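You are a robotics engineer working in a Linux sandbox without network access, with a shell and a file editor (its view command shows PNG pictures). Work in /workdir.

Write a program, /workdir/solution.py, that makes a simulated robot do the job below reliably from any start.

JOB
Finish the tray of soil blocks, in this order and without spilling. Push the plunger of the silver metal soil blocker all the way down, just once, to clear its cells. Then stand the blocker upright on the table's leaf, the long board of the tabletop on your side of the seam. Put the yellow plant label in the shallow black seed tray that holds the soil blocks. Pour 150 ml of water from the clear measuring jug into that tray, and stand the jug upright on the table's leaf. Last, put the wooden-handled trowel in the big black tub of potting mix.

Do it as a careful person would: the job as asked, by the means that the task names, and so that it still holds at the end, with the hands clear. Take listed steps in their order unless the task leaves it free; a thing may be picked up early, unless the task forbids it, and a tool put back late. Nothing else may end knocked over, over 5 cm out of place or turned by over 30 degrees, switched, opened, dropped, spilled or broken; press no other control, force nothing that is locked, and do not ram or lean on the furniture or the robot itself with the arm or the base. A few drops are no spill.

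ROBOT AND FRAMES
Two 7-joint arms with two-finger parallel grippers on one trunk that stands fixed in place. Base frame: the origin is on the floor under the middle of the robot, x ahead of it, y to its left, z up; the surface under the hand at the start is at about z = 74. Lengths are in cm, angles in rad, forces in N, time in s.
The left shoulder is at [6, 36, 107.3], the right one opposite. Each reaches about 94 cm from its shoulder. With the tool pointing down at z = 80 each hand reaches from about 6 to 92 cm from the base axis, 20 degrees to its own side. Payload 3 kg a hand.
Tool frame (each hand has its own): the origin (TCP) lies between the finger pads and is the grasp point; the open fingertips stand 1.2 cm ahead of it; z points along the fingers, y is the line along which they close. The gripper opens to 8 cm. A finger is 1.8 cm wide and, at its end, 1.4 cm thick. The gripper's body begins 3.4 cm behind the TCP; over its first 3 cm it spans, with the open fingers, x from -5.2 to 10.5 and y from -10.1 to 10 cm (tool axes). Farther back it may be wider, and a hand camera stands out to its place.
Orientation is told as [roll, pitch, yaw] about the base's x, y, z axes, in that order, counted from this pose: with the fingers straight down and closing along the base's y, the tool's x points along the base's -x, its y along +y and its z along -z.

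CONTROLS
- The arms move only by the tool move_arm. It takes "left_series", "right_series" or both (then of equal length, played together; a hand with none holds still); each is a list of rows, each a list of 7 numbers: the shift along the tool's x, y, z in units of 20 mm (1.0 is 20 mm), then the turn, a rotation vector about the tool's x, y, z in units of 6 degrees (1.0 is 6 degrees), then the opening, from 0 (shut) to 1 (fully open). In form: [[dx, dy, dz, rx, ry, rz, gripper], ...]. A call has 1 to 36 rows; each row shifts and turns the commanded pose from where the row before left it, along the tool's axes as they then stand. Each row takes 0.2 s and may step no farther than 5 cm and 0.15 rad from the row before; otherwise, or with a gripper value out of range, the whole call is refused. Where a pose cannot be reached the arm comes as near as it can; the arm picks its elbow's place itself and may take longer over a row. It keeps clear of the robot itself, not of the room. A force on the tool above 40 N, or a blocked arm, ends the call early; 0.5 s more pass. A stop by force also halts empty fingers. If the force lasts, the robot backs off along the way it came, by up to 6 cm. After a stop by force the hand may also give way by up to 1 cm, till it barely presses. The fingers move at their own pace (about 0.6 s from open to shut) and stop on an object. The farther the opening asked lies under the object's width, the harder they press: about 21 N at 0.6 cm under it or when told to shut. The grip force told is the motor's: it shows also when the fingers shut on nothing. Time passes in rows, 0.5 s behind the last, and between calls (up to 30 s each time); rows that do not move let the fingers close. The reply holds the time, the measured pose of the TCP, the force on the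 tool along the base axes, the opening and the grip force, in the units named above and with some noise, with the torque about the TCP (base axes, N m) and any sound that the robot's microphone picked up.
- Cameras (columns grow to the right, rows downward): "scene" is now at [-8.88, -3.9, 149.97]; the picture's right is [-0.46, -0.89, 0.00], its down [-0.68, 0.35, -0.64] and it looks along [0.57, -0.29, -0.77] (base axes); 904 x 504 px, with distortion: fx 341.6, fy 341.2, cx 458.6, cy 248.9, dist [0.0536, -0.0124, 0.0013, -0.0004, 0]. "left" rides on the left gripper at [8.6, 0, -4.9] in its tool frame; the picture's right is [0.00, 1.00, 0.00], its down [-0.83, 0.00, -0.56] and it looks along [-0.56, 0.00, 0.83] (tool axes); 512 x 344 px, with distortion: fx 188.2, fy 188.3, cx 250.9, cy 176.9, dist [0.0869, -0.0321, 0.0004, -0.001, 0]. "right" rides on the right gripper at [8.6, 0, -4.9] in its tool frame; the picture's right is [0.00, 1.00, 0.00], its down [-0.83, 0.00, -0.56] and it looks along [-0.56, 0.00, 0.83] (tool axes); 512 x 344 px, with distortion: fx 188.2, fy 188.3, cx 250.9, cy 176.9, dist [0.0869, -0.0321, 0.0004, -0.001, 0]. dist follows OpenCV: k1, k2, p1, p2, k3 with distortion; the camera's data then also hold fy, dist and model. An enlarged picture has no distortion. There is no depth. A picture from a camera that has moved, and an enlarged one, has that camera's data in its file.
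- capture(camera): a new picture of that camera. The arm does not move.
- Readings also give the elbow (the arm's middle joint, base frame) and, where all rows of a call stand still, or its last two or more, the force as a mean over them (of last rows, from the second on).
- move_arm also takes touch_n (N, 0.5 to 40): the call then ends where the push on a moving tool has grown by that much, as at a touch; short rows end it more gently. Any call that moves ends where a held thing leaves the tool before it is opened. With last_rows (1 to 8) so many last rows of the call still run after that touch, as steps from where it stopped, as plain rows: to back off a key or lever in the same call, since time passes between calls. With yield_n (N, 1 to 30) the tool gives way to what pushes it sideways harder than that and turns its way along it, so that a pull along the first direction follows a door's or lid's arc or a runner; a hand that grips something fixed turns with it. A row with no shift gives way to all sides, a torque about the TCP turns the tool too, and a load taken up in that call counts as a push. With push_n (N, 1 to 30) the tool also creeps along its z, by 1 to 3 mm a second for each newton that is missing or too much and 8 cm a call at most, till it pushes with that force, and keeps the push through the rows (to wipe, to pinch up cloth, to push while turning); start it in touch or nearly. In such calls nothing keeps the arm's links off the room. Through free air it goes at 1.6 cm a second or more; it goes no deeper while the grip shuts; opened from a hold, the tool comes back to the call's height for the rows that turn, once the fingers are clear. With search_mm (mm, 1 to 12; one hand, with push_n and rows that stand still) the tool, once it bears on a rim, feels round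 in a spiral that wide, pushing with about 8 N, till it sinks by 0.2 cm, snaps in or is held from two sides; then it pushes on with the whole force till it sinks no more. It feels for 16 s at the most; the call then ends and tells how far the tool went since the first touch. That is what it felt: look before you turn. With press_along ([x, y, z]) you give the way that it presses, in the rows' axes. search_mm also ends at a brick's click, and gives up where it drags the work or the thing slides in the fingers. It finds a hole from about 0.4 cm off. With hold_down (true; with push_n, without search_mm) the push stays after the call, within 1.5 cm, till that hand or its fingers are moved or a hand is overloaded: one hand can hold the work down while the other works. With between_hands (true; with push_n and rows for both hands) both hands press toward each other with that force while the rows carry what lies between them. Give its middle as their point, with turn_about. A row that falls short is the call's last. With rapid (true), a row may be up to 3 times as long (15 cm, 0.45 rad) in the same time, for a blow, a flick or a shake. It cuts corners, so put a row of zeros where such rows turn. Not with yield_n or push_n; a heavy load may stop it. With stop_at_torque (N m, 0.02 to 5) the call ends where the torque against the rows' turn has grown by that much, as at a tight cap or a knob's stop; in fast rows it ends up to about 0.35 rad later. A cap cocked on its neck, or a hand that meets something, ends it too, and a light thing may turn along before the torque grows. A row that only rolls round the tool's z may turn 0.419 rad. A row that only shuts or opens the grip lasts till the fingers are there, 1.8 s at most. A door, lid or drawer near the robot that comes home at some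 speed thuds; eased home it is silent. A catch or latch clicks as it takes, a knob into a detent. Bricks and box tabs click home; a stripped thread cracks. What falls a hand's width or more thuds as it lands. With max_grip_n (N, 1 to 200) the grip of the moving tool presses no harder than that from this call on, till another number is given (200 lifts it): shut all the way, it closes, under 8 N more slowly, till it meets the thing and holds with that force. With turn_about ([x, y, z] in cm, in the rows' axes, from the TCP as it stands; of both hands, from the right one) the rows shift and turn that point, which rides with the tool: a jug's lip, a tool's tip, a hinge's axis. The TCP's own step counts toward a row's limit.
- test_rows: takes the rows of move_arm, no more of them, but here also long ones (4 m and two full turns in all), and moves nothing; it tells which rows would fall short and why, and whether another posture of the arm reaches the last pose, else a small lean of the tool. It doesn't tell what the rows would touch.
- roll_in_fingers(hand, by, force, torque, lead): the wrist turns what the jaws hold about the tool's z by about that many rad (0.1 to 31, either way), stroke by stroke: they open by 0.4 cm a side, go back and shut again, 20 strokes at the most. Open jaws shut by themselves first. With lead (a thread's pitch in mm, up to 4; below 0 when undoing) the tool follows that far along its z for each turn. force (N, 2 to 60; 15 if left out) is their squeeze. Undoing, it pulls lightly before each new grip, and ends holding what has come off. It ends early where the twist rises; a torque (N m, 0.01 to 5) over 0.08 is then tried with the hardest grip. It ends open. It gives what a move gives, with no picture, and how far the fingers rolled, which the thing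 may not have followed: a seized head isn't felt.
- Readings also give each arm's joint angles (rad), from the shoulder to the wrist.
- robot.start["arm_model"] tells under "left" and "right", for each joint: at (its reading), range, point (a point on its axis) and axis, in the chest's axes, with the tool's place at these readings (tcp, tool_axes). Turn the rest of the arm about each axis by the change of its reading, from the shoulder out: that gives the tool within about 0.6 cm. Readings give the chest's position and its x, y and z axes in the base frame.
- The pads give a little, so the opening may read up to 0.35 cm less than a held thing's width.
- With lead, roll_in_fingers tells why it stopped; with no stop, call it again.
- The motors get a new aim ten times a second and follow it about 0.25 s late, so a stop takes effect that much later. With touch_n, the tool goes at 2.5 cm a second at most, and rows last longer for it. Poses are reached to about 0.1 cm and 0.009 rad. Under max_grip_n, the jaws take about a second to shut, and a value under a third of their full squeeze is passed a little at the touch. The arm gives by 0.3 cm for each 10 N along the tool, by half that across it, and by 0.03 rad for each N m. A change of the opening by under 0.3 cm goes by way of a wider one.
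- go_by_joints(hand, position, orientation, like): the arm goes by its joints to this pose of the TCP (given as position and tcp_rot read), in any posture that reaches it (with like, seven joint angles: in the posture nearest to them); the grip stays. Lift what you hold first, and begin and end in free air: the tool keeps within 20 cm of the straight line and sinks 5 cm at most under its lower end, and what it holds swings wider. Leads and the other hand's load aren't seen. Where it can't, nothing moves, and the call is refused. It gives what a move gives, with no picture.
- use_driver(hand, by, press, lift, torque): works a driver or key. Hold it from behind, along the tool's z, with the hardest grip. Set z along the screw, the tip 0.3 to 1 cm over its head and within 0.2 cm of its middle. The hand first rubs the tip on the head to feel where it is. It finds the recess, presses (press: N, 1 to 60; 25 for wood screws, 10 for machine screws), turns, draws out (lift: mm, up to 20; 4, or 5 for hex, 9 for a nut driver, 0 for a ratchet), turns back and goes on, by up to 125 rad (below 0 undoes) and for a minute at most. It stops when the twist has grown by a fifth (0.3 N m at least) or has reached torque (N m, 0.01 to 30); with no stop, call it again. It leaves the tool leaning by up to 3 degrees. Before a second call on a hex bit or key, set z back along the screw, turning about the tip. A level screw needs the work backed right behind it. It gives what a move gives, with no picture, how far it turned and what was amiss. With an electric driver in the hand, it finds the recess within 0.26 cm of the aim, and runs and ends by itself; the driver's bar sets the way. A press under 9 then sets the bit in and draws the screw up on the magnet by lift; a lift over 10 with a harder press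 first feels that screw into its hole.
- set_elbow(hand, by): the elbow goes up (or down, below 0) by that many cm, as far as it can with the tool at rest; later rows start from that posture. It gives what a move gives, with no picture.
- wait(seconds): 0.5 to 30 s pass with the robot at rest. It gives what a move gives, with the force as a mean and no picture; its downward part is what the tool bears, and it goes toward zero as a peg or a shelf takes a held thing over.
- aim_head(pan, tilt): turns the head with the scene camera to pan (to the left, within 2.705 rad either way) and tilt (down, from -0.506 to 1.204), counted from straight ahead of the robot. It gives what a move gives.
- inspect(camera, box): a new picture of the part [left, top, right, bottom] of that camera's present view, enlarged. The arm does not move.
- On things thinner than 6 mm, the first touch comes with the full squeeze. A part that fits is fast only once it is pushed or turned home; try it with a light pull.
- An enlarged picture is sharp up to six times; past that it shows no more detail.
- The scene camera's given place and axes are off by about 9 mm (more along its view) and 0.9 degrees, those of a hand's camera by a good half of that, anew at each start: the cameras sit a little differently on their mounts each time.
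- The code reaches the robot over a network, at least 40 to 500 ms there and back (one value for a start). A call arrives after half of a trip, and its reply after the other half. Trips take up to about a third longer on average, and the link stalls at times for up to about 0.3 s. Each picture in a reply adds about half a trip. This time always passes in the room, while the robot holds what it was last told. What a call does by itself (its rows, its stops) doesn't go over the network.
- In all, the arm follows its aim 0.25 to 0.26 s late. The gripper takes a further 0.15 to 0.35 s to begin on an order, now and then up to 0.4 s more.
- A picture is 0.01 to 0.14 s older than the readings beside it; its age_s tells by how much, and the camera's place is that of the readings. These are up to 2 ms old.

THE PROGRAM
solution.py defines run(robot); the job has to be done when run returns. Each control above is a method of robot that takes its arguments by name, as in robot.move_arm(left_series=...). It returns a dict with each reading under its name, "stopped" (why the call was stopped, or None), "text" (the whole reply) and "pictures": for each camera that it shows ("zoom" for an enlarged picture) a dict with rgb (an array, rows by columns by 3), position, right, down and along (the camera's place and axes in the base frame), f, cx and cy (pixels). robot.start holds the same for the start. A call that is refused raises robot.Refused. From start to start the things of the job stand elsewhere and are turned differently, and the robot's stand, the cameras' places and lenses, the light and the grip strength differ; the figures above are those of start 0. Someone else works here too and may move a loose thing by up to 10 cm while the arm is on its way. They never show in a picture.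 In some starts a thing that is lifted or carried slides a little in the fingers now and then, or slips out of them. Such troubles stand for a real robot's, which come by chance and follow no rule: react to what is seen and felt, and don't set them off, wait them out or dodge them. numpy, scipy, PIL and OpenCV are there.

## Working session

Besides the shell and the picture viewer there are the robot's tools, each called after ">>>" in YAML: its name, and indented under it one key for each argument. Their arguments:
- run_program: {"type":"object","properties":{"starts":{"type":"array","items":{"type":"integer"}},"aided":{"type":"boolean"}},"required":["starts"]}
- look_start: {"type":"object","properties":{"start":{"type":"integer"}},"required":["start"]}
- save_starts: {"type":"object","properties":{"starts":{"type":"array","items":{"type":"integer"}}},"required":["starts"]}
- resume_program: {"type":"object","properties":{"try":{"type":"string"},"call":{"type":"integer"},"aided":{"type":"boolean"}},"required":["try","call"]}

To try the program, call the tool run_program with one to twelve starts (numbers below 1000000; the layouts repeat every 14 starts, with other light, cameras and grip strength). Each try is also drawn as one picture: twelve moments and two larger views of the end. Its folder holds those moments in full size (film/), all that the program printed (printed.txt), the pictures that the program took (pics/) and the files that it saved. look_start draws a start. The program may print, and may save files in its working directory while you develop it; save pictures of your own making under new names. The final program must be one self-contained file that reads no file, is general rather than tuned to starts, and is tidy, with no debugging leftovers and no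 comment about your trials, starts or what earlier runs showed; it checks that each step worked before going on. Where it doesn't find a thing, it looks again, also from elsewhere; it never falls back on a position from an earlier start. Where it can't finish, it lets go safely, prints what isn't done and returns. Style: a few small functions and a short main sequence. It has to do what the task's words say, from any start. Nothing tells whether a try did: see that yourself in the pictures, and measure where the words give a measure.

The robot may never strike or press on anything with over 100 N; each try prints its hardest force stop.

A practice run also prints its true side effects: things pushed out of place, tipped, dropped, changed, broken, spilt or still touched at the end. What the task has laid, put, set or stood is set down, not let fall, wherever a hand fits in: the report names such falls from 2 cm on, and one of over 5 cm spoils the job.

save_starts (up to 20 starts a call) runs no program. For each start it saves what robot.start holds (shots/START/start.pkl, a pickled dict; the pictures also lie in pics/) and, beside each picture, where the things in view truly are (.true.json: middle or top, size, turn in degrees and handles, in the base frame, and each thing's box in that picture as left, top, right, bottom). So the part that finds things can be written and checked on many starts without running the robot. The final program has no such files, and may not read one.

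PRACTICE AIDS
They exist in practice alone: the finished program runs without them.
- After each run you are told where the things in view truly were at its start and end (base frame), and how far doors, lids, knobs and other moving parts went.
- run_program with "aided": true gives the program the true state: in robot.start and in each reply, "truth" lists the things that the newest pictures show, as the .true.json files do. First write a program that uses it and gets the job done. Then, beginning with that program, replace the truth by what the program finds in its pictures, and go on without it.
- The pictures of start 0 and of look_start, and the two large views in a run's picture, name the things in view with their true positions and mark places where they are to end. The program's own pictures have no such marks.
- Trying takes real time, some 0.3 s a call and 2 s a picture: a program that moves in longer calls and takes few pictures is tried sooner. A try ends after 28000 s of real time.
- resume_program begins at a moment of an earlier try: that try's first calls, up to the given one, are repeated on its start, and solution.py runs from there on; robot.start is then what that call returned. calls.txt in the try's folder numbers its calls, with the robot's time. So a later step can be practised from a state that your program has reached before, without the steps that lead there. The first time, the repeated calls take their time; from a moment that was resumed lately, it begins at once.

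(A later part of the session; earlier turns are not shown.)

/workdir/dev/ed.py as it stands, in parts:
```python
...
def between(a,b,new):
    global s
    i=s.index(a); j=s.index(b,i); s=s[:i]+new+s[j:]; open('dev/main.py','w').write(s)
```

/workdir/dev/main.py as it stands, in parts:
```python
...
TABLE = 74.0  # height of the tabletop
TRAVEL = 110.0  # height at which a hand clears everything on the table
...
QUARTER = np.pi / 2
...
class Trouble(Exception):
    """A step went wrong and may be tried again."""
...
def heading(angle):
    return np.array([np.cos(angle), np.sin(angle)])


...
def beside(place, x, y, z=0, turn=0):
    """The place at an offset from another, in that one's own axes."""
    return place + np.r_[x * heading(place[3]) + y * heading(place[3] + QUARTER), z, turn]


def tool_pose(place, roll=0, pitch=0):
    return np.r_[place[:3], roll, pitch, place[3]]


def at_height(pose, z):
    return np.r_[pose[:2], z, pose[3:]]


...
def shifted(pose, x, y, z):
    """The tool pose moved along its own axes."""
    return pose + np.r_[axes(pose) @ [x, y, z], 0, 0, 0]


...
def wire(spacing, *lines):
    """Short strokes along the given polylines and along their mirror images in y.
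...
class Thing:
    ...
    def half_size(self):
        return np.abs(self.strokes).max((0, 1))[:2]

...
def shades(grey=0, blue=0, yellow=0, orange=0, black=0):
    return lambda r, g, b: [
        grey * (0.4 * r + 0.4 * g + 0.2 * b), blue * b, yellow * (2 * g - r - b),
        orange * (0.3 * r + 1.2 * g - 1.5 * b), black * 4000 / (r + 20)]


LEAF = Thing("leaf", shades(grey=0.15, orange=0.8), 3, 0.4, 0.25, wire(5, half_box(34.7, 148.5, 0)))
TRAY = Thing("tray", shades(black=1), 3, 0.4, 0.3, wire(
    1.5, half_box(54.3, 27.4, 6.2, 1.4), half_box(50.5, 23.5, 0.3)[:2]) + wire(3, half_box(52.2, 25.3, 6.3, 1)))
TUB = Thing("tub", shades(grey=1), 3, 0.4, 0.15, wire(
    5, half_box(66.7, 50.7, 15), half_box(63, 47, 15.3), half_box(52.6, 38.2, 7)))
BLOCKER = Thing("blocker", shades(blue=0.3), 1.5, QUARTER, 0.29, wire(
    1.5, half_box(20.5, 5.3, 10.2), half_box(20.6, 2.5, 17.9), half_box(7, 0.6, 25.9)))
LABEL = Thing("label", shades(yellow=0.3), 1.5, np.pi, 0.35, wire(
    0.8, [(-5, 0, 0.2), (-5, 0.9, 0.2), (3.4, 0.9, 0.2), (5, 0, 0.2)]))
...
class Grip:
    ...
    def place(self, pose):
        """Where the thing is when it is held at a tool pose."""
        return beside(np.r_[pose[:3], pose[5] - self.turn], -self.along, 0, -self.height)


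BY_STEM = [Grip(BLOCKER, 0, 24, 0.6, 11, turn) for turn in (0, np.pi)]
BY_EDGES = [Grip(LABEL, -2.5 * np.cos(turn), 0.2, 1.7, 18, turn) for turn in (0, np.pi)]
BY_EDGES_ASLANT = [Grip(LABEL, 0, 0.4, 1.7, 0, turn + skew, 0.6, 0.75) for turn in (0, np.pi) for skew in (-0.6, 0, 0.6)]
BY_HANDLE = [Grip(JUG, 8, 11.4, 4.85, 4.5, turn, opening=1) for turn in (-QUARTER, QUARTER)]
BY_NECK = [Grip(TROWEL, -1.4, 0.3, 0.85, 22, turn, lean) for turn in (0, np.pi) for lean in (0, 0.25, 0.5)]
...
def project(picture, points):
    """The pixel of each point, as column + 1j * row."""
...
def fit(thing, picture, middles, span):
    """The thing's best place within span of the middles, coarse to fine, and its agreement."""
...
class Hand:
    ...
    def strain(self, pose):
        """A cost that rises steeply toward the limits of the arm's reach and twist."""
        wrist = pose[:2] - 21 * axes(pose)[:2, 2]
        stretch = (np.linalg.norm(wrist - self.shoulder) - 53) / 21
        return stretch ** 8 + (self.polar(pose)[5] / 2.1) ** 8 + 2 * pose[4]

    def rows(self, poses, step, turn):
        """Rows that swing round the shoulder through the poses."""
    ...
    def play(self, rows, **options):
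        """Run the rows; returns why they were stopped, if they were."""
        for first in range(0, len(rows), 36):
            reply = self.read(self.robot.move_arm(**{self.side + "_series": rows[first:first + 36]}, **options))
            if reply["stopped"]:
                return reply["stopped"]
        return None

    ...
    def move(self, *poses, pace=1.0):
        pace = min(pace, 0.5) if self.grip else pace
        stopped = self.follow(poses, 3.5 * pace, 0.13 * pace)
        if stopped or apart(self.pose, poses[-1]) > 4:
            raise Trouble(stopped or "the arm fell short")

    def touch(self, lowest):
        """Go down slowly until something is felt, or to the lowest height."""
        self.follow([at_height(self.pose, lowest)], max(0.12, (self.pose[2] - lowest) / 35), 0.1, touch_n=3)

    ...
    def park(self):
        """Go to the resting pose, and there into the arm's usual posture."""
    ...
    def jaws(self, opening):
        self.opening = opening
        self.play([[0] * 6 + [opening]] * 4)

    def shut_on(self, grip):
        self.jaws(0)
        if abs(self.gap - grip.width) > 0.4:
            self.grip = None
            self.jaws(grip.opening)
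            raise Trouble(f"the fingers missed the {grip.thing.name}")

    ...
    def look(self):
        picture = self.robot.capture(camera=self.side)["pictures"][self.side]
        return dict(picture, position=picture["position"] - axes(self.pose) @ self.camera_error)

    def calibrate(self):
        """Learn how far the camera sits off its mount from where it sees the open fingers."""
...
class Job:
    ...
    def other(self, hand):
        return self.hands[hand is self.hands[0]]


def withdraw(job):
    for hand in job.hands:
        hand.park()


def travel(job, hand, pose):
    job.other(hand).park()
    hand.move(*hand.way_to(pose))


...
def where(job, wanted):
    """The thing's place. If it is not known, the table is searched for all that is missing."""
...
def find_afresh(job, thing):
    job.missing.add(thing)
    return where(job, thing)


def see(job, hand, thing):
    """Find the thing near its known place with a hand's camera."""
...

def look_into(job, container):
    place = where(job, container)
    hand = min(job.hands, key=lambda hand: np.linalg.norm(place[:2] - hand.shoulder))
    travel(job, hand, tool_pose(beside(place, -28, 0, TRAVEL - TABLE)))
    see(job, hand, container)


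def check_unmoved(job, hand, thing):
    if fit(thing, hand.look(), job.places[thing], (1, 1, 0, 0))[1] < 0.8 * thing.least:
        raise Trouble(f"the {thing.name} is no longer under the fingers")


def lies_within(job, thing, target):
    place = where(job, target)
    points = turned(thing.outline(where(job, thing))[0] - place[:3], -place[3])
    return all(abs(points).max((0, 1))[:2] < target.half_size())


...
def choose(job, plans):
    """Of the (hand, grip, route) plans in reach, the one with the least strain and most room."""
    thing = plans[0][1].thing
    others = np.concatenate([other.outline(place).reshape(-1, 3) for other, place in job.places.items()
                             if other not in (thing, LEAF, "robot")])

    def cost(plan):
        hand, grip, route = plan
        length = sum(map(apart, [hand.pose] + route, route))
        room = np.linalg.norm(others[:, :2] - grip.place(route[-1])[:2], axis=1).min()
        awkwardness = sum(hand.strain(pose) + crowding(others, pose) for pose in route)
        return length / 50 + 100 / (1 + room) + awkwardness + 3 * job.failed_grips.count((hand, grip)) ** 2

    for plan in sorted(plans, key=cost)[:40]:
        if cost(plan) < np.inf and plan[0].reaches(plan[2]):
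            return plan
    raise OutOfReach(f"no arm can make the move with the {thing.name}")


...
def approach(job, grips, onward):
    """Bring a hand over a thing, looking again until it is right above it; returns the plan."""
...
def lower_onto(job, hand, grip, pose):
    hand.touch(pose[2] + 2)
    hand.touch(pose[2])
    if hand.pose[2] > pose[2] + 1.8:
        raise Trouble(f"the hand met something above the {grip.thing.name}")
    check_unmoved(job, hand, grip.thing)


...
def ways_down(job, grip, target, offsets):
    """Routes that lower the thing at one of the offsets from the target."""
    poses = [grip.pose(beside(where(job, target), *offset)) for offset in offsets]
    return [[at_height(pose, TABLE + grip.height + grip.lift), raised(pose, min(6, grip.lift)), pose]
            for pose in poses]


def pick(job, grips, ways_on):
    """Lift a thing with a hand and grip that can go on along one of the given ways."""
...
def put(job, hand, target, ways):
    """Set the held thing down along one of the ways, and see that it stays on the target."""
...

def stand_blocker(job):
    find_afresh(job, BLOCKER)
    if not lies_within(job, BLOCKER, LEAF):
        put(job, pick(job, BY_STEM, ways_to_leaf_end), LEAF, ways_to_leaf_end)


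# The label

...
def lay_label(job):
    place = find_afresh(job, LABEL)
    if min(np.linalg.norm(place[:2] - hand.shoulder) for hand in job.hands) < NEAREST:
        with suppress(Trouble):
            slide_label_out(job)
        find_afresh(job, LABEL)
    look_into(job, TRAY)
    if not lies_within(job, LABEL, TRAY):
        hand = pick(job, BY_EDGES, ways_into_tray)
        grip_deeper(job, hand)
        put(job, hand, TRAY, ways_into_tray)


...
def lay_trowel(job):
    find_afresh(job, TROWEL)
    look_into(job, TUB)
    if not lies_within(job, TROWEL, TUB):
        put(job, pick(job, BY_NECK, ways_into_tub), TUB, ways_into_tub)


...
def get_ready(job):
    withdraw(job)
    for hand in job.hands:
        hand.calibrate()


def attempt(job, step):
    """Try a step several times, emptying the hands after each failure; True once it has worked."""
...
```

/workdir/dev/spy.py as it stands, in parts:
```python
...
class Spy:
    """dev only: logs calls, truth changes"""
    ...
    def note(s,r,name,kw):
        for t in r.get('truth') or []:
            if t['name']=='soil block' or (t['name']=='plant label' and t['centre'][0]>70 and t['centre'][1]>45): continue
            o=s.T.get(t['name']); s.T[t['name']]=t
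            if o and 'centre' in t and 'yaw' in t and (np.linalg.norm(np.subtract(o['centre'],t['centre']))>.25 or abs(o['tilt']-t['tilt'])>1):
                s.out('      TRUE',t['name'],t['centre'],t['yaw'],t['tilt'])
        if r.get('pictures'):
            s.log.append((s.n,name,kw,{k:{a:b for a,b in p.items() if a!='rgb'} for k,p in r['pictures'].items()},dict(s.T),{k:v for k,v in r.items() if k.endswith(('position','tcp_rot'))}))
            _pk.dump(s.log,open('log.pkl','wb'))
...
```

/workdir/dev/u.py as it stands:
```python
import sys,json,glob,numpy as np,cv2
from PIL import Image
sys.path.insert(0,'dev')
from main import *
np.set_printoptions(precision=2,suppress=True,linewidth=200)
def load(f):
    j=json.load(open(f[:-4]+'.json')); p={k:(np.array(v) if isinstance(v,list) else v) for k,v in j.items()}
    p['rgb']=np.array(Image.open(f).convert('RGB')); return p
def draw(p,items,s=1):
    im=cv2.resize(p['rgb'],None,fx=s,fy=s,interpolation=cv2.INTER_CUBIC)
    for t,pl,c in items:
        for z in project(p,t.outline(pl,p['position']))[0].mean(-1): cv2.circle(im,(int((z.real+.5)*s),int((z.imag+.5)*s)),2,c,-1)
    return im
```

```bash
cd /workdir; cp dev/main.py dev/main_v4.py; cat > /tmp/e.py <<'E'
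import sys; sys.path.insert(0,'dev'); from ed import *
rep('''LABEL = Thing("label"''','''FALLEN = Thing("blocker", shades(blue=0.3), 2, np.pi, 0.29, wire(
    1.5, [(-12.7, 0, 5.3), (-12.7, 10.25, 5.3), (-3, 10.25, 5.3), (-3, 0, 5.3)],
    [(-3, 10.3, 3.9), (4.7, 10.3, 3.9), (4.7, 0, 3.9)]) + wire(0.8, [(6, 0.4, 2.7), (12, 0.4, 2.7), (12.4, 3.5, 2.7)]))
LABEL = Thing("label"''')
rep('''BY_EDGES = [''','''BY_LYING_STEM = [Grip(FALLEN, 9.3, 2.65, 0.6, 0, 0, lean) for lean in (0.3, 0.55, 0.8)]
BY_EDGES = [''')
rep('''BY_EDGES_ASLANT = [Grip(LABEL, 0, 0.4, 1.7, 0, turn + skew, 0.6, 0.75) for turn in (0, np.pi) for skew in (-0.6, 0, 0.6)]''',
'''BY_EDGES_ASLANT = [Grip(LABEL, 0, 0.4, 1.7, 0, turn + skew, 0.6, 0.75)
                   for turn in (0, np.pi) for skew in (-0.6, 0, 0.6)]''')
between('def look_into(job','def check_unmoved','''def hand_over(job, place):
    """Bring the better suited hand high over a place, its camera looking ahead."""
    pose = np.r_[place[:2], TRAVEL, 0, 0, 0]
    hand = min(job.hands, key=lambda hand: hand.strain(pose))
    travel(job, hand, pose)
    return hand


def look_closer(job, thing, x, y):
    """Find the thing with a hand's camera from above an offset from it."""
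    see(job, hand_over(job, beside(where(job, thing), x, y)), thing)


''')
rep('look_into(job, TRAY)','look_closer(job, TRAY, -28, 0)')
rep('look_into(job, TUB)','look_closer(job, TUB, -28, 0)')
rep('''                             if other not in (thing, LEAF, "robot")])''','''                             if other not in (LEAF, "robot") and other.name != thing.name])''')
between('def stand_blocker(job)','# The label','''def has_fallen(job):
    """Look at the blocker from above: does it fit the picture better lying than standing?"""
    last = job.places[BLOCKER]
    picture = hand_over(job, last - [10, 0, 0, 0]).look()
    standing = fit(BLOCKER, picture, last, (12, 12, 0, BLOCKER.swivel))[1]
    job.places[FALLEN], lying = fit(FALLEN, picture, last, (24, 24, 0, FALLEN.swivel))
    job.missing.discard(FALLEN)
    if lying < max(standing, FALLEN.least):
        del job.places[FALLEN]
    return FALLEN in job.places


def ways_upright(grip, place):
    """The route that rolls the fallen blocker up over the edge of its foot, ending just above the table."""
    foot, route = -FALLEN.half_size()[0], []
    for angle in np.linspace(0, QUARTER, 10)[1:]:
        out, up = (grip.along - foot) * heading(angle) + grip.height * heading(angle + QUARTER)
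        route.append(tool_pose(beside(place, foot + out, 0, up + angle / QUARTER), pitch=grip.lean - angle))
    return [route]


def raise_blocker(job):
    hand, grip, (pose, *route) = approach(job, BY_LYING_STEM, ways_upright)
    lower_onto(job, hand, grip, pose)
    hand.shut_on(grip)
    try:
        hand.move(*route, pace=0.25)
        hand.touch(route[-1][2] - 2.5)
    finally:
        hand.jaws(1)
        hand.move(shifted(hand.pose, 0, 0, -8), at_height(shifted(hand.pose, 0, 0, -8), TRAVEL + 5), pace=0.5)
    job.places[BLOCKER] = np.r_[route[-1][:2], TABLE, route[-1][5] + QUARTER]
    if has_fallen(job):
        raise Trouble("the blocker did not stay upright")


def stand_blocker(job):
    if has_fallen(job):
        raise_blocker(job)
    find_afresh(job, BLOCKER)
    if not lies_within(job, BLOCKER, LEAF):
        put(job, pick(job, BY_STEM, ways_to_leaf_end), LEAF, ways_to_leaf_end)
        if has_fallen(job):
            raise Trouble("the blocker did not stay upright")


''')
rep('''        hand.calibrate()
''','''        hand.calibrate()
    look_closer(job, LEAF, -10, 46 * np.sign(where(job, TRAY)[1] - where(job, TUB)[1]))
''')
E
python3 /tmp/e.py; sed -n 28,48p runs/032_start162/calls.txt | tr '\n' ';'; cat dev/e15.py | head -30
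```

```text
28 70.2 s capture;29 70.9 s test_rows;30 71.7 s move_arm;31 79.5 s move_arm;32 83.4 s move_arm;33 83.5 s capture;34 85.7 s move_arm;35 87.7 s move_arm;36 89.5 s move_arm;37 89.6 s test_rows;38 97.5 s move_arm;39 102.3 s move_arm;40 107.4 s move_arm;41 109.6 s move_arm;42 111.5 s move_arm;43 112.9 s move_arm;44 113.0 s capture;45 116.2 s move_arm;46 117.2 s go_by_joints;47 118.3 s aim_head;48 118.5 s capture;
def run(robot):
    global SPY
    SPY=Spy(robot); job=Job(SPY); L,R=job.hands
    like=[0.257, -0.051, 0.084, 1.799, 0.003, 1.391, 0.339]
    for p in (L.pose,L.rest):
        try: L.read(SPY.go_by_joints(hand='left',position=p[:3].tolist(),orientation=p[3:].tolist(),like=like))
        except robot.Refused as e: print(e)
```

```bash
cd /workdir; cat > dev/e16.py <<'E'
def run(robot):
    global SPY
    SPY=Spy(robot); job=Job(SPY); L,R=job.hands
    L.jaws(1)
    attempt(job,get_ready)
    for sg in (1,-1):
        p=find_afresh(job,BLOCKER); look_closer(job,BLOCKER,0,0); p=job.places[BLOCKER]
        L.jaws(0)
        travel(job,L,np.r_[p[0],p[1]-5*sg,97.5,0,0,0])
        L.play(L.rows([np.r_[p[0],p[1]+8*sg,97.5,0,0,0]],1,.1))
        L.opening=.6; L.park()
        attempt(job,stand_blocker)
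    withdraw(job)
E
./mke e16
```

```text
(no output)
```

>>> resume_program:
  try: "032_start162"
  call: 46
  aided: true

```text
start 162: the program ran to its end; ended at 420 s after 133 calls; force stops 0; side effects: none; picture: runs/033_start162/film.png
truly, at the start (base frame, cm): soil blocker plunger middle [69.4, 6.8, 85.1], slid to -0.0 (shut 0.0, open 5.3); soil blocker middle [69.3, 6.8, 83.2], turned -180.0 degrees; table leaf top [35.0, 25.0, 74.0], turned 180.0 degrees; plant label middle [36.8, 38.7, 74.1], turned -80.0 degrees; seed tray middle [81.3, 6.0, 77.2], turned 176.0 degrees; measuring jug middle [28.8, -15.7, 81.2], turned 98.0 degrees; garden trowel middle [33.1, -29.7, 74.6], turned -90.0 degrees; mixing tub middle [79.9, -29.5, 81.8], turned 178.0 degrees
truly, at the end (base frame, cm): soil blocker plunger middle [36.3, 69.8, 84.7], slid to -0.0 (shut 0.0, open 5.3); soil blocker middle [36.2, 69.8, 82.7], turned -179.0 degrees; table leaf top [35.0, 25.0, 74.0], turned 180.0 degrees; plant label middle [36.8, 38.7, 74.1], turned -80.0 degrees; seed tray middle [81.3, 6.0, 77.2], turned 176.0 degrees; measuring jug middle [28.8, -15.7, 81.2], turned 98.0 degrees; garden trowel middle [33.1, -29.7, 74.6], turned -90.0 degrees; mixing tub middle [79.9, -29.5, 81.8], turned 178.0 degrees
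truly, parts that move: soil blocker plunger slides from 0 (shut) to 53 (open) mm: -0 at the start, -0 to 53 on the way, -0 at the end
stand_blocker: no arm can make the move with the blocker
stand_blocker: no arm can make the move with the blocker
stand_blocker: the blocker is not where it was
stand_blocker: the blocker is not where it was
stand_blocker: the blocker is not where it was
stand_blocker: the blocker is not where it was
stand_blocker: the blocker is not where it was
stand_blocker: the blocker is not where it was
stand_blocker: the blocker is not where it was
stand_blocker: the blocker is not where it was
```

```bash
cd /workdir; grep -n "FIT\|TROUBLE\|STEP\|CHOSE\|would fall" runs/033_start162/spy.txt | cut -c1-210 | sed -n '10,52p'; ls runs/033_start162/pics/*.png | xargs -n1 basename | tr '\n' ' '
```

```text
11:FIT where/get_ready jug [ 28.47 -16.45  74.     1.69] q 0.51 err [-0.57  0.93 -1.4 ] 5.1s
12:FIT where/get_ready trowel [ 32.36 -29.16  74.     0.03] q 0.49 err [-0.74  0.54  1.62] 3.5s
14:FIT see/look_closer leaf [36.25 23.25 74.   -0.02] q 0.68 err [-1.    0.25 -0.98] 0.3s
17:FIT where/find_afresh blocker [36.2  71.86 74.   -0.03] q 0.43 err [-0.1   1.16 -0.87] 0.9s
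19:FIT see/look_closer blocker [36.11 70.64 74.   -0.04] q 0.45 err [-0.19 -0.06 -1.26] 0.5s
27:STEP stand_blocker
29:FIT has_fallen/stand_blocker blocker [32.78 81.14 74.   -0.14] q 0.24 err [-3.72 -2.86 -9.12] 0.5s
30:FIT has_fallen/stand_blocker blocker [36.73 87.83 74.    1.58] q 0.49 err [ 0.23  3.83 89.79] 1.0s
32:CHOSE blocker clr -6.7 6 left turn 0.00 lean 0.30 [36.61 97.13 87.15  0.    0.3   1.58] [36.95 72.48 97.    0.   -1.27  1.58] r [68, 68, 67, 66, 64, 62, 59, 56, 53, 50, 47] tw [1.3, 1.5] 0.0s
37:FIT see/approach blocker [33.55 89.39 74.    4.71] q 0.36 err [-2.95  5.39 89.12] 0.6s
38:  #24 left hand would fall short: row 17, 18 (row 17: the arm is stretched; short by 1.5 cm and 0.07 rad; no clear posture reaches the last pose from here)
41:  #25 left hand would fall short: row 17, 18 (row 17: the arm is stretched; short by 4.1 cm and 0.192 rad; no clear posture reaches the last pose from here)
44:  #26 left hand would fall short: row 16, 17, 18 (row 16: the arm is stretched; short by 2.8 cm and 0.122 rad; no clear posture reaches the last pose from here)
47:  #27 right hand would fall short: row 6, 7, 8, 9, 10, 11, 12, 13, 14, 15, 16, 17, 18, 19, 20, 21, 22, 23 (row 6: the arm is stretched; short by 14.4 cm and 0.454 rad; no clear posture reaches the last pose
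50:  #28 right hand would fall short: row 6, 7, 8, 9, 10, 11, 12, 13, 14, 15, 16, 17, 18, 19, 20, 21, 22, 23 (row 6: the arm is stretched; short by 14.9 cm and 0.454 rad; no clear posture reaches the last pose
53:  #29 right hand would fall short: row 6, 7, 8, 9, 10, 11, 12, 13, 14, 15, 16, 17, 18, 19, 20, 21, 22, 23 (row 6: the arm is stretched; short by 15.2 cm and 0.454 rad; no clear posture reaches the last pose
56:TROUBLE OutOfReach('no arm can make the move with the blocker')
58:FIT has_fallen/stand_blocker blocker [32.83 81.09 74.   -0.13] q 0.25 err [-3.67 -2.91 -8.73] 0.5s
59:FIT has_fallen/stand_blocker blocker [36.73 87.89 74.    1.58] q 0.49 err [ 0.23  3.89 89.79] 1.1s
61:CHOSE blocker clr -6.7 6 left turn 0.00 lean 0.30 [36.61 97.19 87.15  0.    0.3   1.58] [36.95 72.54 97.    0.   -1.27  1.58] r [68, 68, 67, 66, 64, 62, 59, 56, 53, 50, 47] tw [1.3, 1.5] 0.0s
64:FIT see/approach blocker [33.55 89.39 74.    4.71] q 0.31 err [-2.95  5.39 88.7 ] 0.6s
65:  #35 left hand would fall short: row 17, 18 (row 17: the arm is stretched; short by 1.6 cm and 0.07 rad; no clear posture reaches the last pose from here)
66:  #36 left hand would fall short: row 16, 17, 18 (row 16: the arm is stretched; short by 0.4 cm and 0.017 rad; no clear posture reaches the last pose from here)
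67:  #37 left hand would fall short: row 16, 17, 18 (row 16: the arm is stretched; short by 2.9 cm and 0.14 rad; no clear posture reaches the last pose from here)
68:  #38 right hand would fall short: row 6, 7, 8, 9, 10, 11, 12, 13, 14, 15, 16, 17, 18, 19, 20, 21, 22, 23 (row 6: the arm is stretched; short by 14.4 cm and 0.454 rad; no clear posture reaches the last pose
69:  #39 right hand would fall short: row 6, 7, 8, 9, 10, 11, 12, 13, 14, 15, 16, 17, 18, 19, 20, 21, 22, 23 (row 6: the arm is stretched; short by 15.0 cm and 0.454 rad; no clear posture reaches the last pose
70:  #40 right hand would fall short: row 6, 7, 8, 9, 10, 11, 12, 13, 14, 15, 16, 17, 18, 19, 20, 21, 22, 23 (row 6: the arm is stretched; short by 15.3 cm and 0.471 rad; no clear posture reaches the last pose
71:TROUBLE OutOfReach('no arm can make the move with the blocker')
73:FIT has_fallen/stand_blocker blocker [32.88 81.19 74.   -0.14] q 0.24 err [-3.62 -2.81 -9.13] 0.5s
74:FIT has_fallen/stand_blocker blocker [36.67 87.89 74.    1.58] q 0.48 err [ 0.17  3.89 89.79] 1.0s
76:CHOSE blocker clr -6.7 6 left turn 0.00 lean 0.30 [36.54 97.19 87.15  0.    0.3   1.58] [36.88 72.54 97.    0.   -1.27  1.58] r [68, 68, 67, 66, 64, 62, 59, 56, 53, 50, 47] tw [1.3, 1.5] 0.0s
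78:FIT see/approach blocker [36.36 88.14 74.    1.58] q 0.34 err [-0.14  4.14 89.37] 0.6s
80:CHOSE blocker clr -6.9 6 left turn 0.00 lean 0.30 [36.3  97.44 87.15  0.    0.3   1.58] [36.46 72.79 97.    0.   -1.27  1.58] r [68, 68, 67, 66, 64, 62, 59, 56, 53, 50, 47] tw [1.2, 1.5] 0.0s
89:FIT check_unmoved/lower_onto blocker [36.11 87.02 74.    1.58] q 0.34 err [-0.39  3.02 89.37] 0.1s
105:FIT has_fallen/raise_blocker blocker [36.27 75.93 74.    3.15] q 0.48 err [-0.13 -0.17 -0.63] 0.5s
106:FIT has_fallen/raise_blocker blocker [62.4  68.1  74.    4.76] q 0.23 err [ 26.    -8.   -88.01] 1.0s
109:FIT where/find_afresh blocker [36.27 77.29 74.    3.15] q 0.42 err [-0.13  1.19 -0.63] 0.9s
110:FIT where/find_afresh blocker [36.27 77.29 74.    3.15] q 0.42 err [-0.13  1.19 -0.63] 0.7s
112:FIT see/look_closer blocker [36.27 76.07 74.    3.14] q 0.43 err [-0.13 -0.03 -1.02] 0.4s
119:STEP stand_blocker
121:FIT has_fallen/stand_blocker blocker [34.54 86.71 74.    3.12] q 0.29 err [-2.06 24.91 -5.2 ] 0.5s
122:FIT has_fallen/stand_blocker blocker [36.52 57.2  74.    4.77] q 0.47 err [-0.08 -4.6  89.03] 1.0s
124:CHOSE blocker clr -6.8 6 left turn 0.00 lean 0.30 [37.01 47.91 87.15  0.    0.3   4.77] [35.71 72.53 97.    0.   -1.27  4.77] r [33, 33, 33, 33, 34, 35, 37, 39, 41, 44, 47] tw [-1.1, -1.6] 0.0s
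062_left.png 063_right.png 065_scene.png 068_left.png 072_scene.png 074_left.png 083_left.png 086_left.png 095_left.png 098_left.png 107_left.png 110_left.png 116_left.png 126_left.png 131_scene.png 133_scene.png 135_left.png 143_left.png 146_left.png 149_left.png 152_left.png 154_left.png 158_left.png 160_left.png 163_left.png 166_left.png 169_left.png 171_left.png 175_left.png 177_left.png 180_left.png 182_left.png 186_left.png 188_left.png 191_left.png 197_left.png 206_left.png 210_scene.png 
```

```bash
cd /workdir; sed -n 80,104p runs/033_start162/spy.txt | sed -e 's/\(\.[0-9][0-9]\)[0-9]/\1/g' -e 's/, / /g' | cut -c1-180; python3 - <<'E'
import sys; sys.path.insert(0,'dev')
from u import *
d='runs/033_start162/pics/'
A=np.array([36.5,87.9,74,1.58]);B=np.array([36.52,57.2,74,4.77])
ims=[draw(load(d+f+'_left.png'),it) for f,it in [('068',[(LEAF,np.array([36.25,23.25,74,-.02]),(255,0,0))]),('083',[(FALLEN,A,(255,0,0))]),('086',[(FALLEN,A,(255,0,0))]),('116',[(FALLEN,A,(255,0,0))]),('143',[(FALLEN,B,(255,0,0))]),('146',[(FALLEN,B,(255,0,0))])]]
Image.fromarray(np.vstack([np.hstack(ims[:3]),np.hstack(ims[3:])])).save('/tmp/a.png')
E
```

```text
CHOSE blocker clr -6.9 6 left turn 0.00 lean 0.30 [36.3  97.44 87.15  0.    0.3   1.58] [36.46 72.79 97.    0.   -1.27  1.58] r [68 68 67 66 64 62 59 56 53 50 47] tw [1.2 1.5] 0.0s
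  #47 move l 197.7 [36.42 97.47 87.03] [0.0 0.30 1.57] [-0.2 -0.1 -0.2] gap 4.77 0.1 q [-0.7 0.9 -0.6 1.3 0.6 1.4 0.1] 
  #48 move l 205.6 [36.5 97.62 78.76] [0.0 0.3 1.58] [0.4 0.0 0.4] gap 4.77 0.1 q [-0.8 1.1 -0.6 1.2 0.7 1.3 0.1] 
      TRUE plastic plant pot [80.0 90.0 78.5] 180.0 0
  #49 move l 209.8 [36.56 97.51 76.7] [0.0 0.3 1.57] [0.4 1.0 0.0] gap 4.77 0.2 q [-0.8 1.1 -0.6 1.2 0.7 1.3 0.1] 
      TRUE plastic plant pot [66.0 91.0 78.5] 180.0 0
      TRUE plastic plant pot [80.0 90.0 78.5] 180.0 0
      TRUE plastic plant pot [66.0 91.0 78.5] 180.0 0
      TRUE plastic plant pot [80.0 90.0 78.5] 180.0 0
FIT check_unmoved/lower_onto blocker [36.11 87.02 74.    1.58] q 0.34 err [-0.39  3.02 89.37] 0.1s
  #51 move l 212.6 [36.57 97.49 76.72] [0.0 0.3 1.58] [-0.55 -0.79 0.07] gap 0.63 31.7 q [-0.8 1.1 -0.6 1.2 0.7 1.3 0.1] 
      TRUE soil blocker [36.8 84.9 76.7] -178.0 91
      TRUE plastic plant pot [66.0 91.0 78.5] 180.0 0
      TRUE plastic plant pot [80.0 90.0 78.5] 180.0 0
  #52 move l 220.4 [36.34 84.12 94.99] [0.00 -0.75 1.57] [0.0 -0.2 -6.2] gap 0.64 30.7 q [0.4 0.6 -1.2 2.5 0.7 -0.1 0.3] 
      TRUE soil blocker [36.4 79.7 83.1] -178.0 22
      TRUE plastic plant pot [66.0 91.0 78.5] 180.0 0
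  #53 move l 224.6 [36.36 72.81 97.0] [0.01 -1.27 1.55] [-0.8 -0.1 -6.2] gap 0.64 31.2 q [0.8 1.0 -1.1 2.7 1.1 -0.4 0.5] 
      TRUE soil blocker [36.4 75.2 84.6] -178.0 9
  #54 move l 227.8 [36.31 72.69 95.62] [0.02 -1.27 1.54] [0.4 0.5 -5.5] gap 0.64 31.4 q [0.8 1.1 -1.1 2.7 1.1 -0.4 0.6] stopped in row 13 (left hand): the force on the tool changed
      TRUE soil blocker [36.3 75.0 83.1] -178.0 9
  #55 move l 229.9 [36.33 72.66 95.65] [0.01 -1.27 1.55] [0.07 0.01 -0.94] gap 7.96 0.2 q [0.8 1.1 -1.1 2.7 1.1 -0.4 0.6] 
      TRUE soil blocker [36.4 76.1 82.7] -179.0 0
  #56 move l 233.5 [36.29 64.84 115.05] [0.01 -1.27 1.56] [-0.3 0.1 -0.9] gap 7.96 0.1 q [1.4 1.5 -1.8 2.8 0.9 0.4 0.5] 
  #57 move l 237.7 [26.46 72.98 110.09] [0.00 -0.00 -0.00] [-0.5 0.8 -0.1] gap 7.96 0.0 q [1.3 0.5 -2.4 2.4 0.4 1.2 -1.4] 
```

View /tmp/a.png

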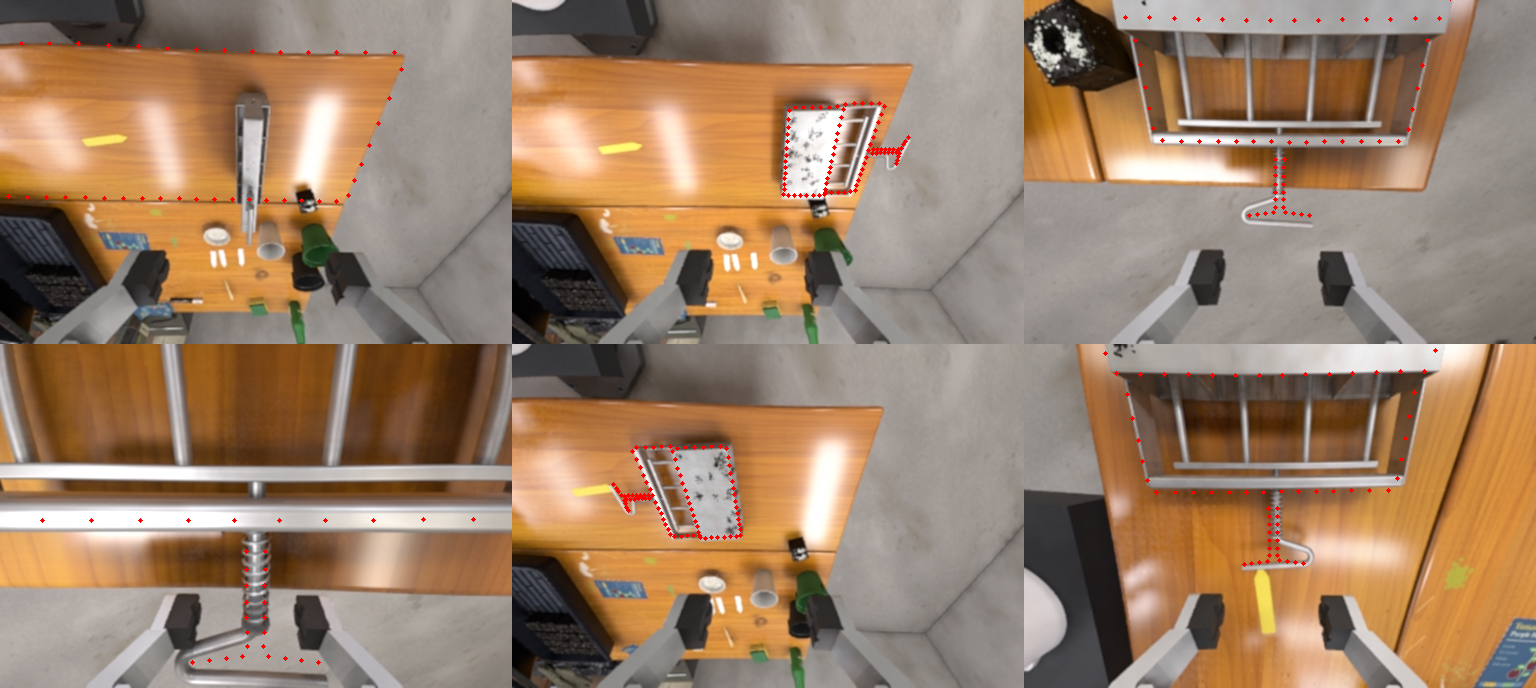

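```bash
cd /workdir; cat > dev/f1.py <<'E'
import sys; sys.path.insert(0,'dev')
from u import *
from scipy.optimize import least_squares
d='runs/033_start162/pics/'
A=np.array([36.45,88.0,74,1.585]);B=np.array([36.82,57.8,74,4.77])
P={f:load(d+f+'_left.png') for f in '074 083 086 098 110 116 126 135 143 146 152'.split()}
def un(f,pl,px,z):
    def r(v): q=project(P[f],beside(pl,v[0],v[1],z)[:3][None])[0]; return [q.real-px[0],q.imag-px[1]]
    return least_squares(r,[1,1],diff_step=1e-2).x
if len(sys.argv)>1:
  for n,px,z in [('boxtop',(100,33),5.3),('boxtop',(412,32),5.3),('bar',(128,146),3.9),('bar',(385,146),3.9),('barin',(135,133),3.9),('cross',(155,123),2.9),('cross',(357,125),2.9),('rod',(226,80),2.65),('rod',(351,80),2.65),('T',(287,225),2.65),('T',(219,215),2.65),('neck',(256,199),2.65)]: print(n,un('086',A,px,z))
  for n,px,z in [('boxtop',(92,29),5.3),('boxtop',(410,28),5.3),('bar',(124,146),3.9),('bar',(380,143),3.9),('barin',(130,133),3.9),('cross',(150,122),2.9),('T',(218,225),2.65),('neck',(250,198),2.65)]: print(n,un('146',B,px,z))
lines=[[(-12.7, 0, 5.3), (-12.7, 10.25, 5.3), (-2.2, 10.25, 5.3), (-2.2, 0, 5.3)],[(-2.2, 10.2, 3.9), (4.8, 10.2, 3.9), (4.8, 0, 3.9)]]
for name,sh,w in [('a',shades(blue=.3),wire(1.5,*lines)+wire(.8,[(5.5,.45,2.7),(10.5,.45,2.7)],[(13.5,0,2.7),(13.5,3,2.7)])),
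  ('rods',shades(blue=.3),wire(1.5,*lines)+wire(1,[(5.5,.45,2.7),(10.5,.45,2.7)],[(13.5,0,2.7),(13.5,3,2.7)],[(-2,2.3,2.7),(2.5,2.3,2.7)],[(-2,7.3,2.7),(2.8,7.3,2.7),(2.8,0,2.7)]))]:
    th=Thing('b',sh,2,np.pi,.3,w); print(name)
    for f in P:
        pl=B if f>'14' else A
        q,s=fit(th,P[f],pl,(1,1,0,0) if f=='116' else (24,24,0,np.pi)); print(f,(q-pl)[[0,1,3]],round(s,2),end='; ')
    print()
E
python3 dev/f1.py 1
```

```text
boxtop [ -2.31 -10.11]
boxtop [-2.31  9.77]
bar [  5.04 -10.74]
bar [ 5.08 10.64]
barin [ 3.97 -9.98]
cross [ 3.19 -8.74]
cross [3.39 8.63]
rod [-0.22 -2.53]
rod [-0.1   7.65]
T [13.39  3.27]
T [12.23 -3.79]
neck [10.46  0.01]
boxtop [ -2.44 -10.14]
boxtop [-2.34 10.11]
bar [  5.13 -10.7 ]
bar [ 5.08 10.68]
barin [  4.07 -10.  ]
cross [ 3.22 -8.76]
T [13.59 -3.62]
neck [10.56 -0.23]
a
074 [ 6.06 -3.62 -0.04] 0.25; 083 [ 0.94 -0.56 -0.01] 0.51; 086 [-0.06 -0.19 -0.01] 0.38; 098 [-0.12 -0.19 -0.01] 0.37; 110 [-0.12 -0.19 -0.02] 0.37; 116 [-0.06  0.06  0.  ] 0.31; 126 [-3.81 -4.44 -1.62] 0.25; 135 [ 5.25 -5.94  3.12] 0.25; 143 [ 0.25 -0.44  0.  ] 0.48; 146 [ 0.12  0.31 -0.01] 0.38; 152 [ 0.12  0.25 -0.01] 0.39; 
rods
074 [ 4.94 -3.5  -0.04] 0.21; 083 [ 0.88 -0.56 -0.01] 0.48; 086 [ 0.12  0.12 -0.01] 0.38; 098 [ 0.12  0.12 -0.01] 0.36; 110 [ 0.06  0.06 -0.01] 0.36; 116 [-0.06  0.12  0.  ] 0.38; 126 [-3.81 -5.12 -1.6 ] 0.19; 135 [ 5.19 -5.94 -3.16] 0.23; 143 [ 0.25 -0.44  0.  ] 0.47; 146 [ 0.06 -0.06  0.  ] 0.42; 152 [ 0.   -0.12  0.  ] 0.41; 
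```

```bash
cd /workdir; cat > /tmp/e.py <<'E'
import sys; sys.path.insert(0,'dev'); from ed import *
between('FALLEN = Thing','LABEL = Thing','''FALLEN = Thing("blocker", shades(blue=0.3), 2, np.pi, 0.27, wire(
    1.5, [(-12.7, 0, 5.3), (-12.7, 10.25, 5.3), (-2.3, 10.25, 5.3), (-2.3, 0, 5.3)],
    [(-2.3, 10.3, 3.9), (4.9, 10.3, 3.9), (4.9, 0, 3.9)]) + wire(
    1, [(-2, 2.4, 2.7), (2.5, 2.4, 2.7)], [(-2, 7.4, 2.7), (3, 7.4, 2.7), (3, 0, 2.7)],
    [(5.5, 0.45, 2.7), (10.5, 0.45, 2.7)], [(13.5, 0, 2.7), (13.5, 3, 2.7)]))
''')
rep('Grip(FALLEN, 9.3,','Grip(FALLEN, 8.6,')
rep('2 * pose[4]','2 * abs(pose[4])')
rep('up + angle / QUARTER), pitch=grip.lean - angle)','up + 0.3 * angle), pitch=grip.lean - 0.95 * angle)')
E
python3 /tmp/e.py; sed -i "s/if t\['name'\]=='soil block' or/if t['name'] in ('soil block','plastic plant pot') or/" dev/spy.py; cat > dev/e16.py <<'E'
def run(robot):
    global SPY
    SPY=Spy(robot); job=Job(SPY); L,R=job.hands
    L.jaws(1)
    attempt(job,get_ready)
    for sg,turn in ((1,0),(-1,0),(-1,.6),(-1,-.6)):
        p=find_afresh(job,BLOCKER)
        if turn:
            w=lambda job,g: ways_down(job,g,LEAF,[(-2,46,0,turn),(-2,46,0,turn+np.pi)])
            put(job,pick(job,BY_STEM,w),LEAF,w)
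        look_closer(job,BLOCKER,0,0); p=job.places[BLOCKER].copy(); p[3]=(p[3]+QUARTER)%np.pi-QUARTER
        L.jaws(0)
        travel(job,L,tool_pose(beside(p,0,-5*sg,23.5)))
        L.play(L.rows([tool_pose(beside(p,0,8*sg,23.5))],1,.1))
        L.opening=.6; L.park()
        attempt(job,stand_blocker)
    withdraw(job)
E
./mke e16
```

```text
(no output)
```

>>> resume_program:
  try: "032_start162"
  call: 46
  aided: true

```text
start 162: the program ran to its end; ended at 508 s after 229 calls; force stops 0; side effects: soil blocker tipped; picture: runs/034_start162/film.png
truly, at the start (base frame, cm): soil blocker plunger middle [69.4, 6.8, 85.1], slid to -0.0 (shut 0.0, open 5.3); soil blocker middle [69.3, 6.8, 83.2], turned -180.0 degrees; table leaf top [35.0, 25.0, 74.0], turned 180.0 degrees; plant label middle [36.8, 38.7, 74.1], turned -80.0 degrees; seed tray middle [81.3, 6.0, 77.2], turned 176.0 degrees; measuring jug middle [28.8, -15.7, 81.2], turned 98.0 degrees; garden trowel middle [33.1, -29.7, 74.6], turned -90.0 degrees; mixing tub middle [79.9, -29.5, 81.8], turned 178.0 degrees
truly, at the end (base frame, cm): soil blocker plunger middle [27.1, 56.6, 76.7], slid to -0.0 (shut 0.0, open 5.3); soil blocker middle [28.1, 58.2, 76.7], turned 147.0 degrees; table leaf top [35.0, 25.0, 74.0], turned 180.0 degrees; plant label middle [37.2, 38.0, 74.1], turned -74.0 degrees; seed tray middle [81.3, 6.0, 77.2], turned 176.0 degrees; measuring jug middle [28.8, -15.7, 81.2], turned 98.0 degrees; garden trowel middle [33.1, -29.7, 74.6], turned -90.0 degrees; mixing tub middle [79.9, -29.5, 81.8], turned 178.0 degrees
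truly, parts that move: soil blocker plunger slides from 0 (shut) to 53 (open) mm: -0 at the start, -0 to -0 on the way, -0 at the end
stand_blocker: no arm can make the move with the blocker
stand_blocker: no arm can make the move with the blocker
stand_blocker: no arm can make the move with the blocker
stand_blocker: no arm can make the move with the blocker
stand_blocker: no arm can make the move with the blocker
stand_blocker: no arm can make the move with the blocker
stand_blocker: no arm can make the move with the blocker
stand_blocker: no arm can make the move with the blocker
stand_blocker: no arm can make the move with the blocker
stand_blocker: no arm can make the move with the blocker
```

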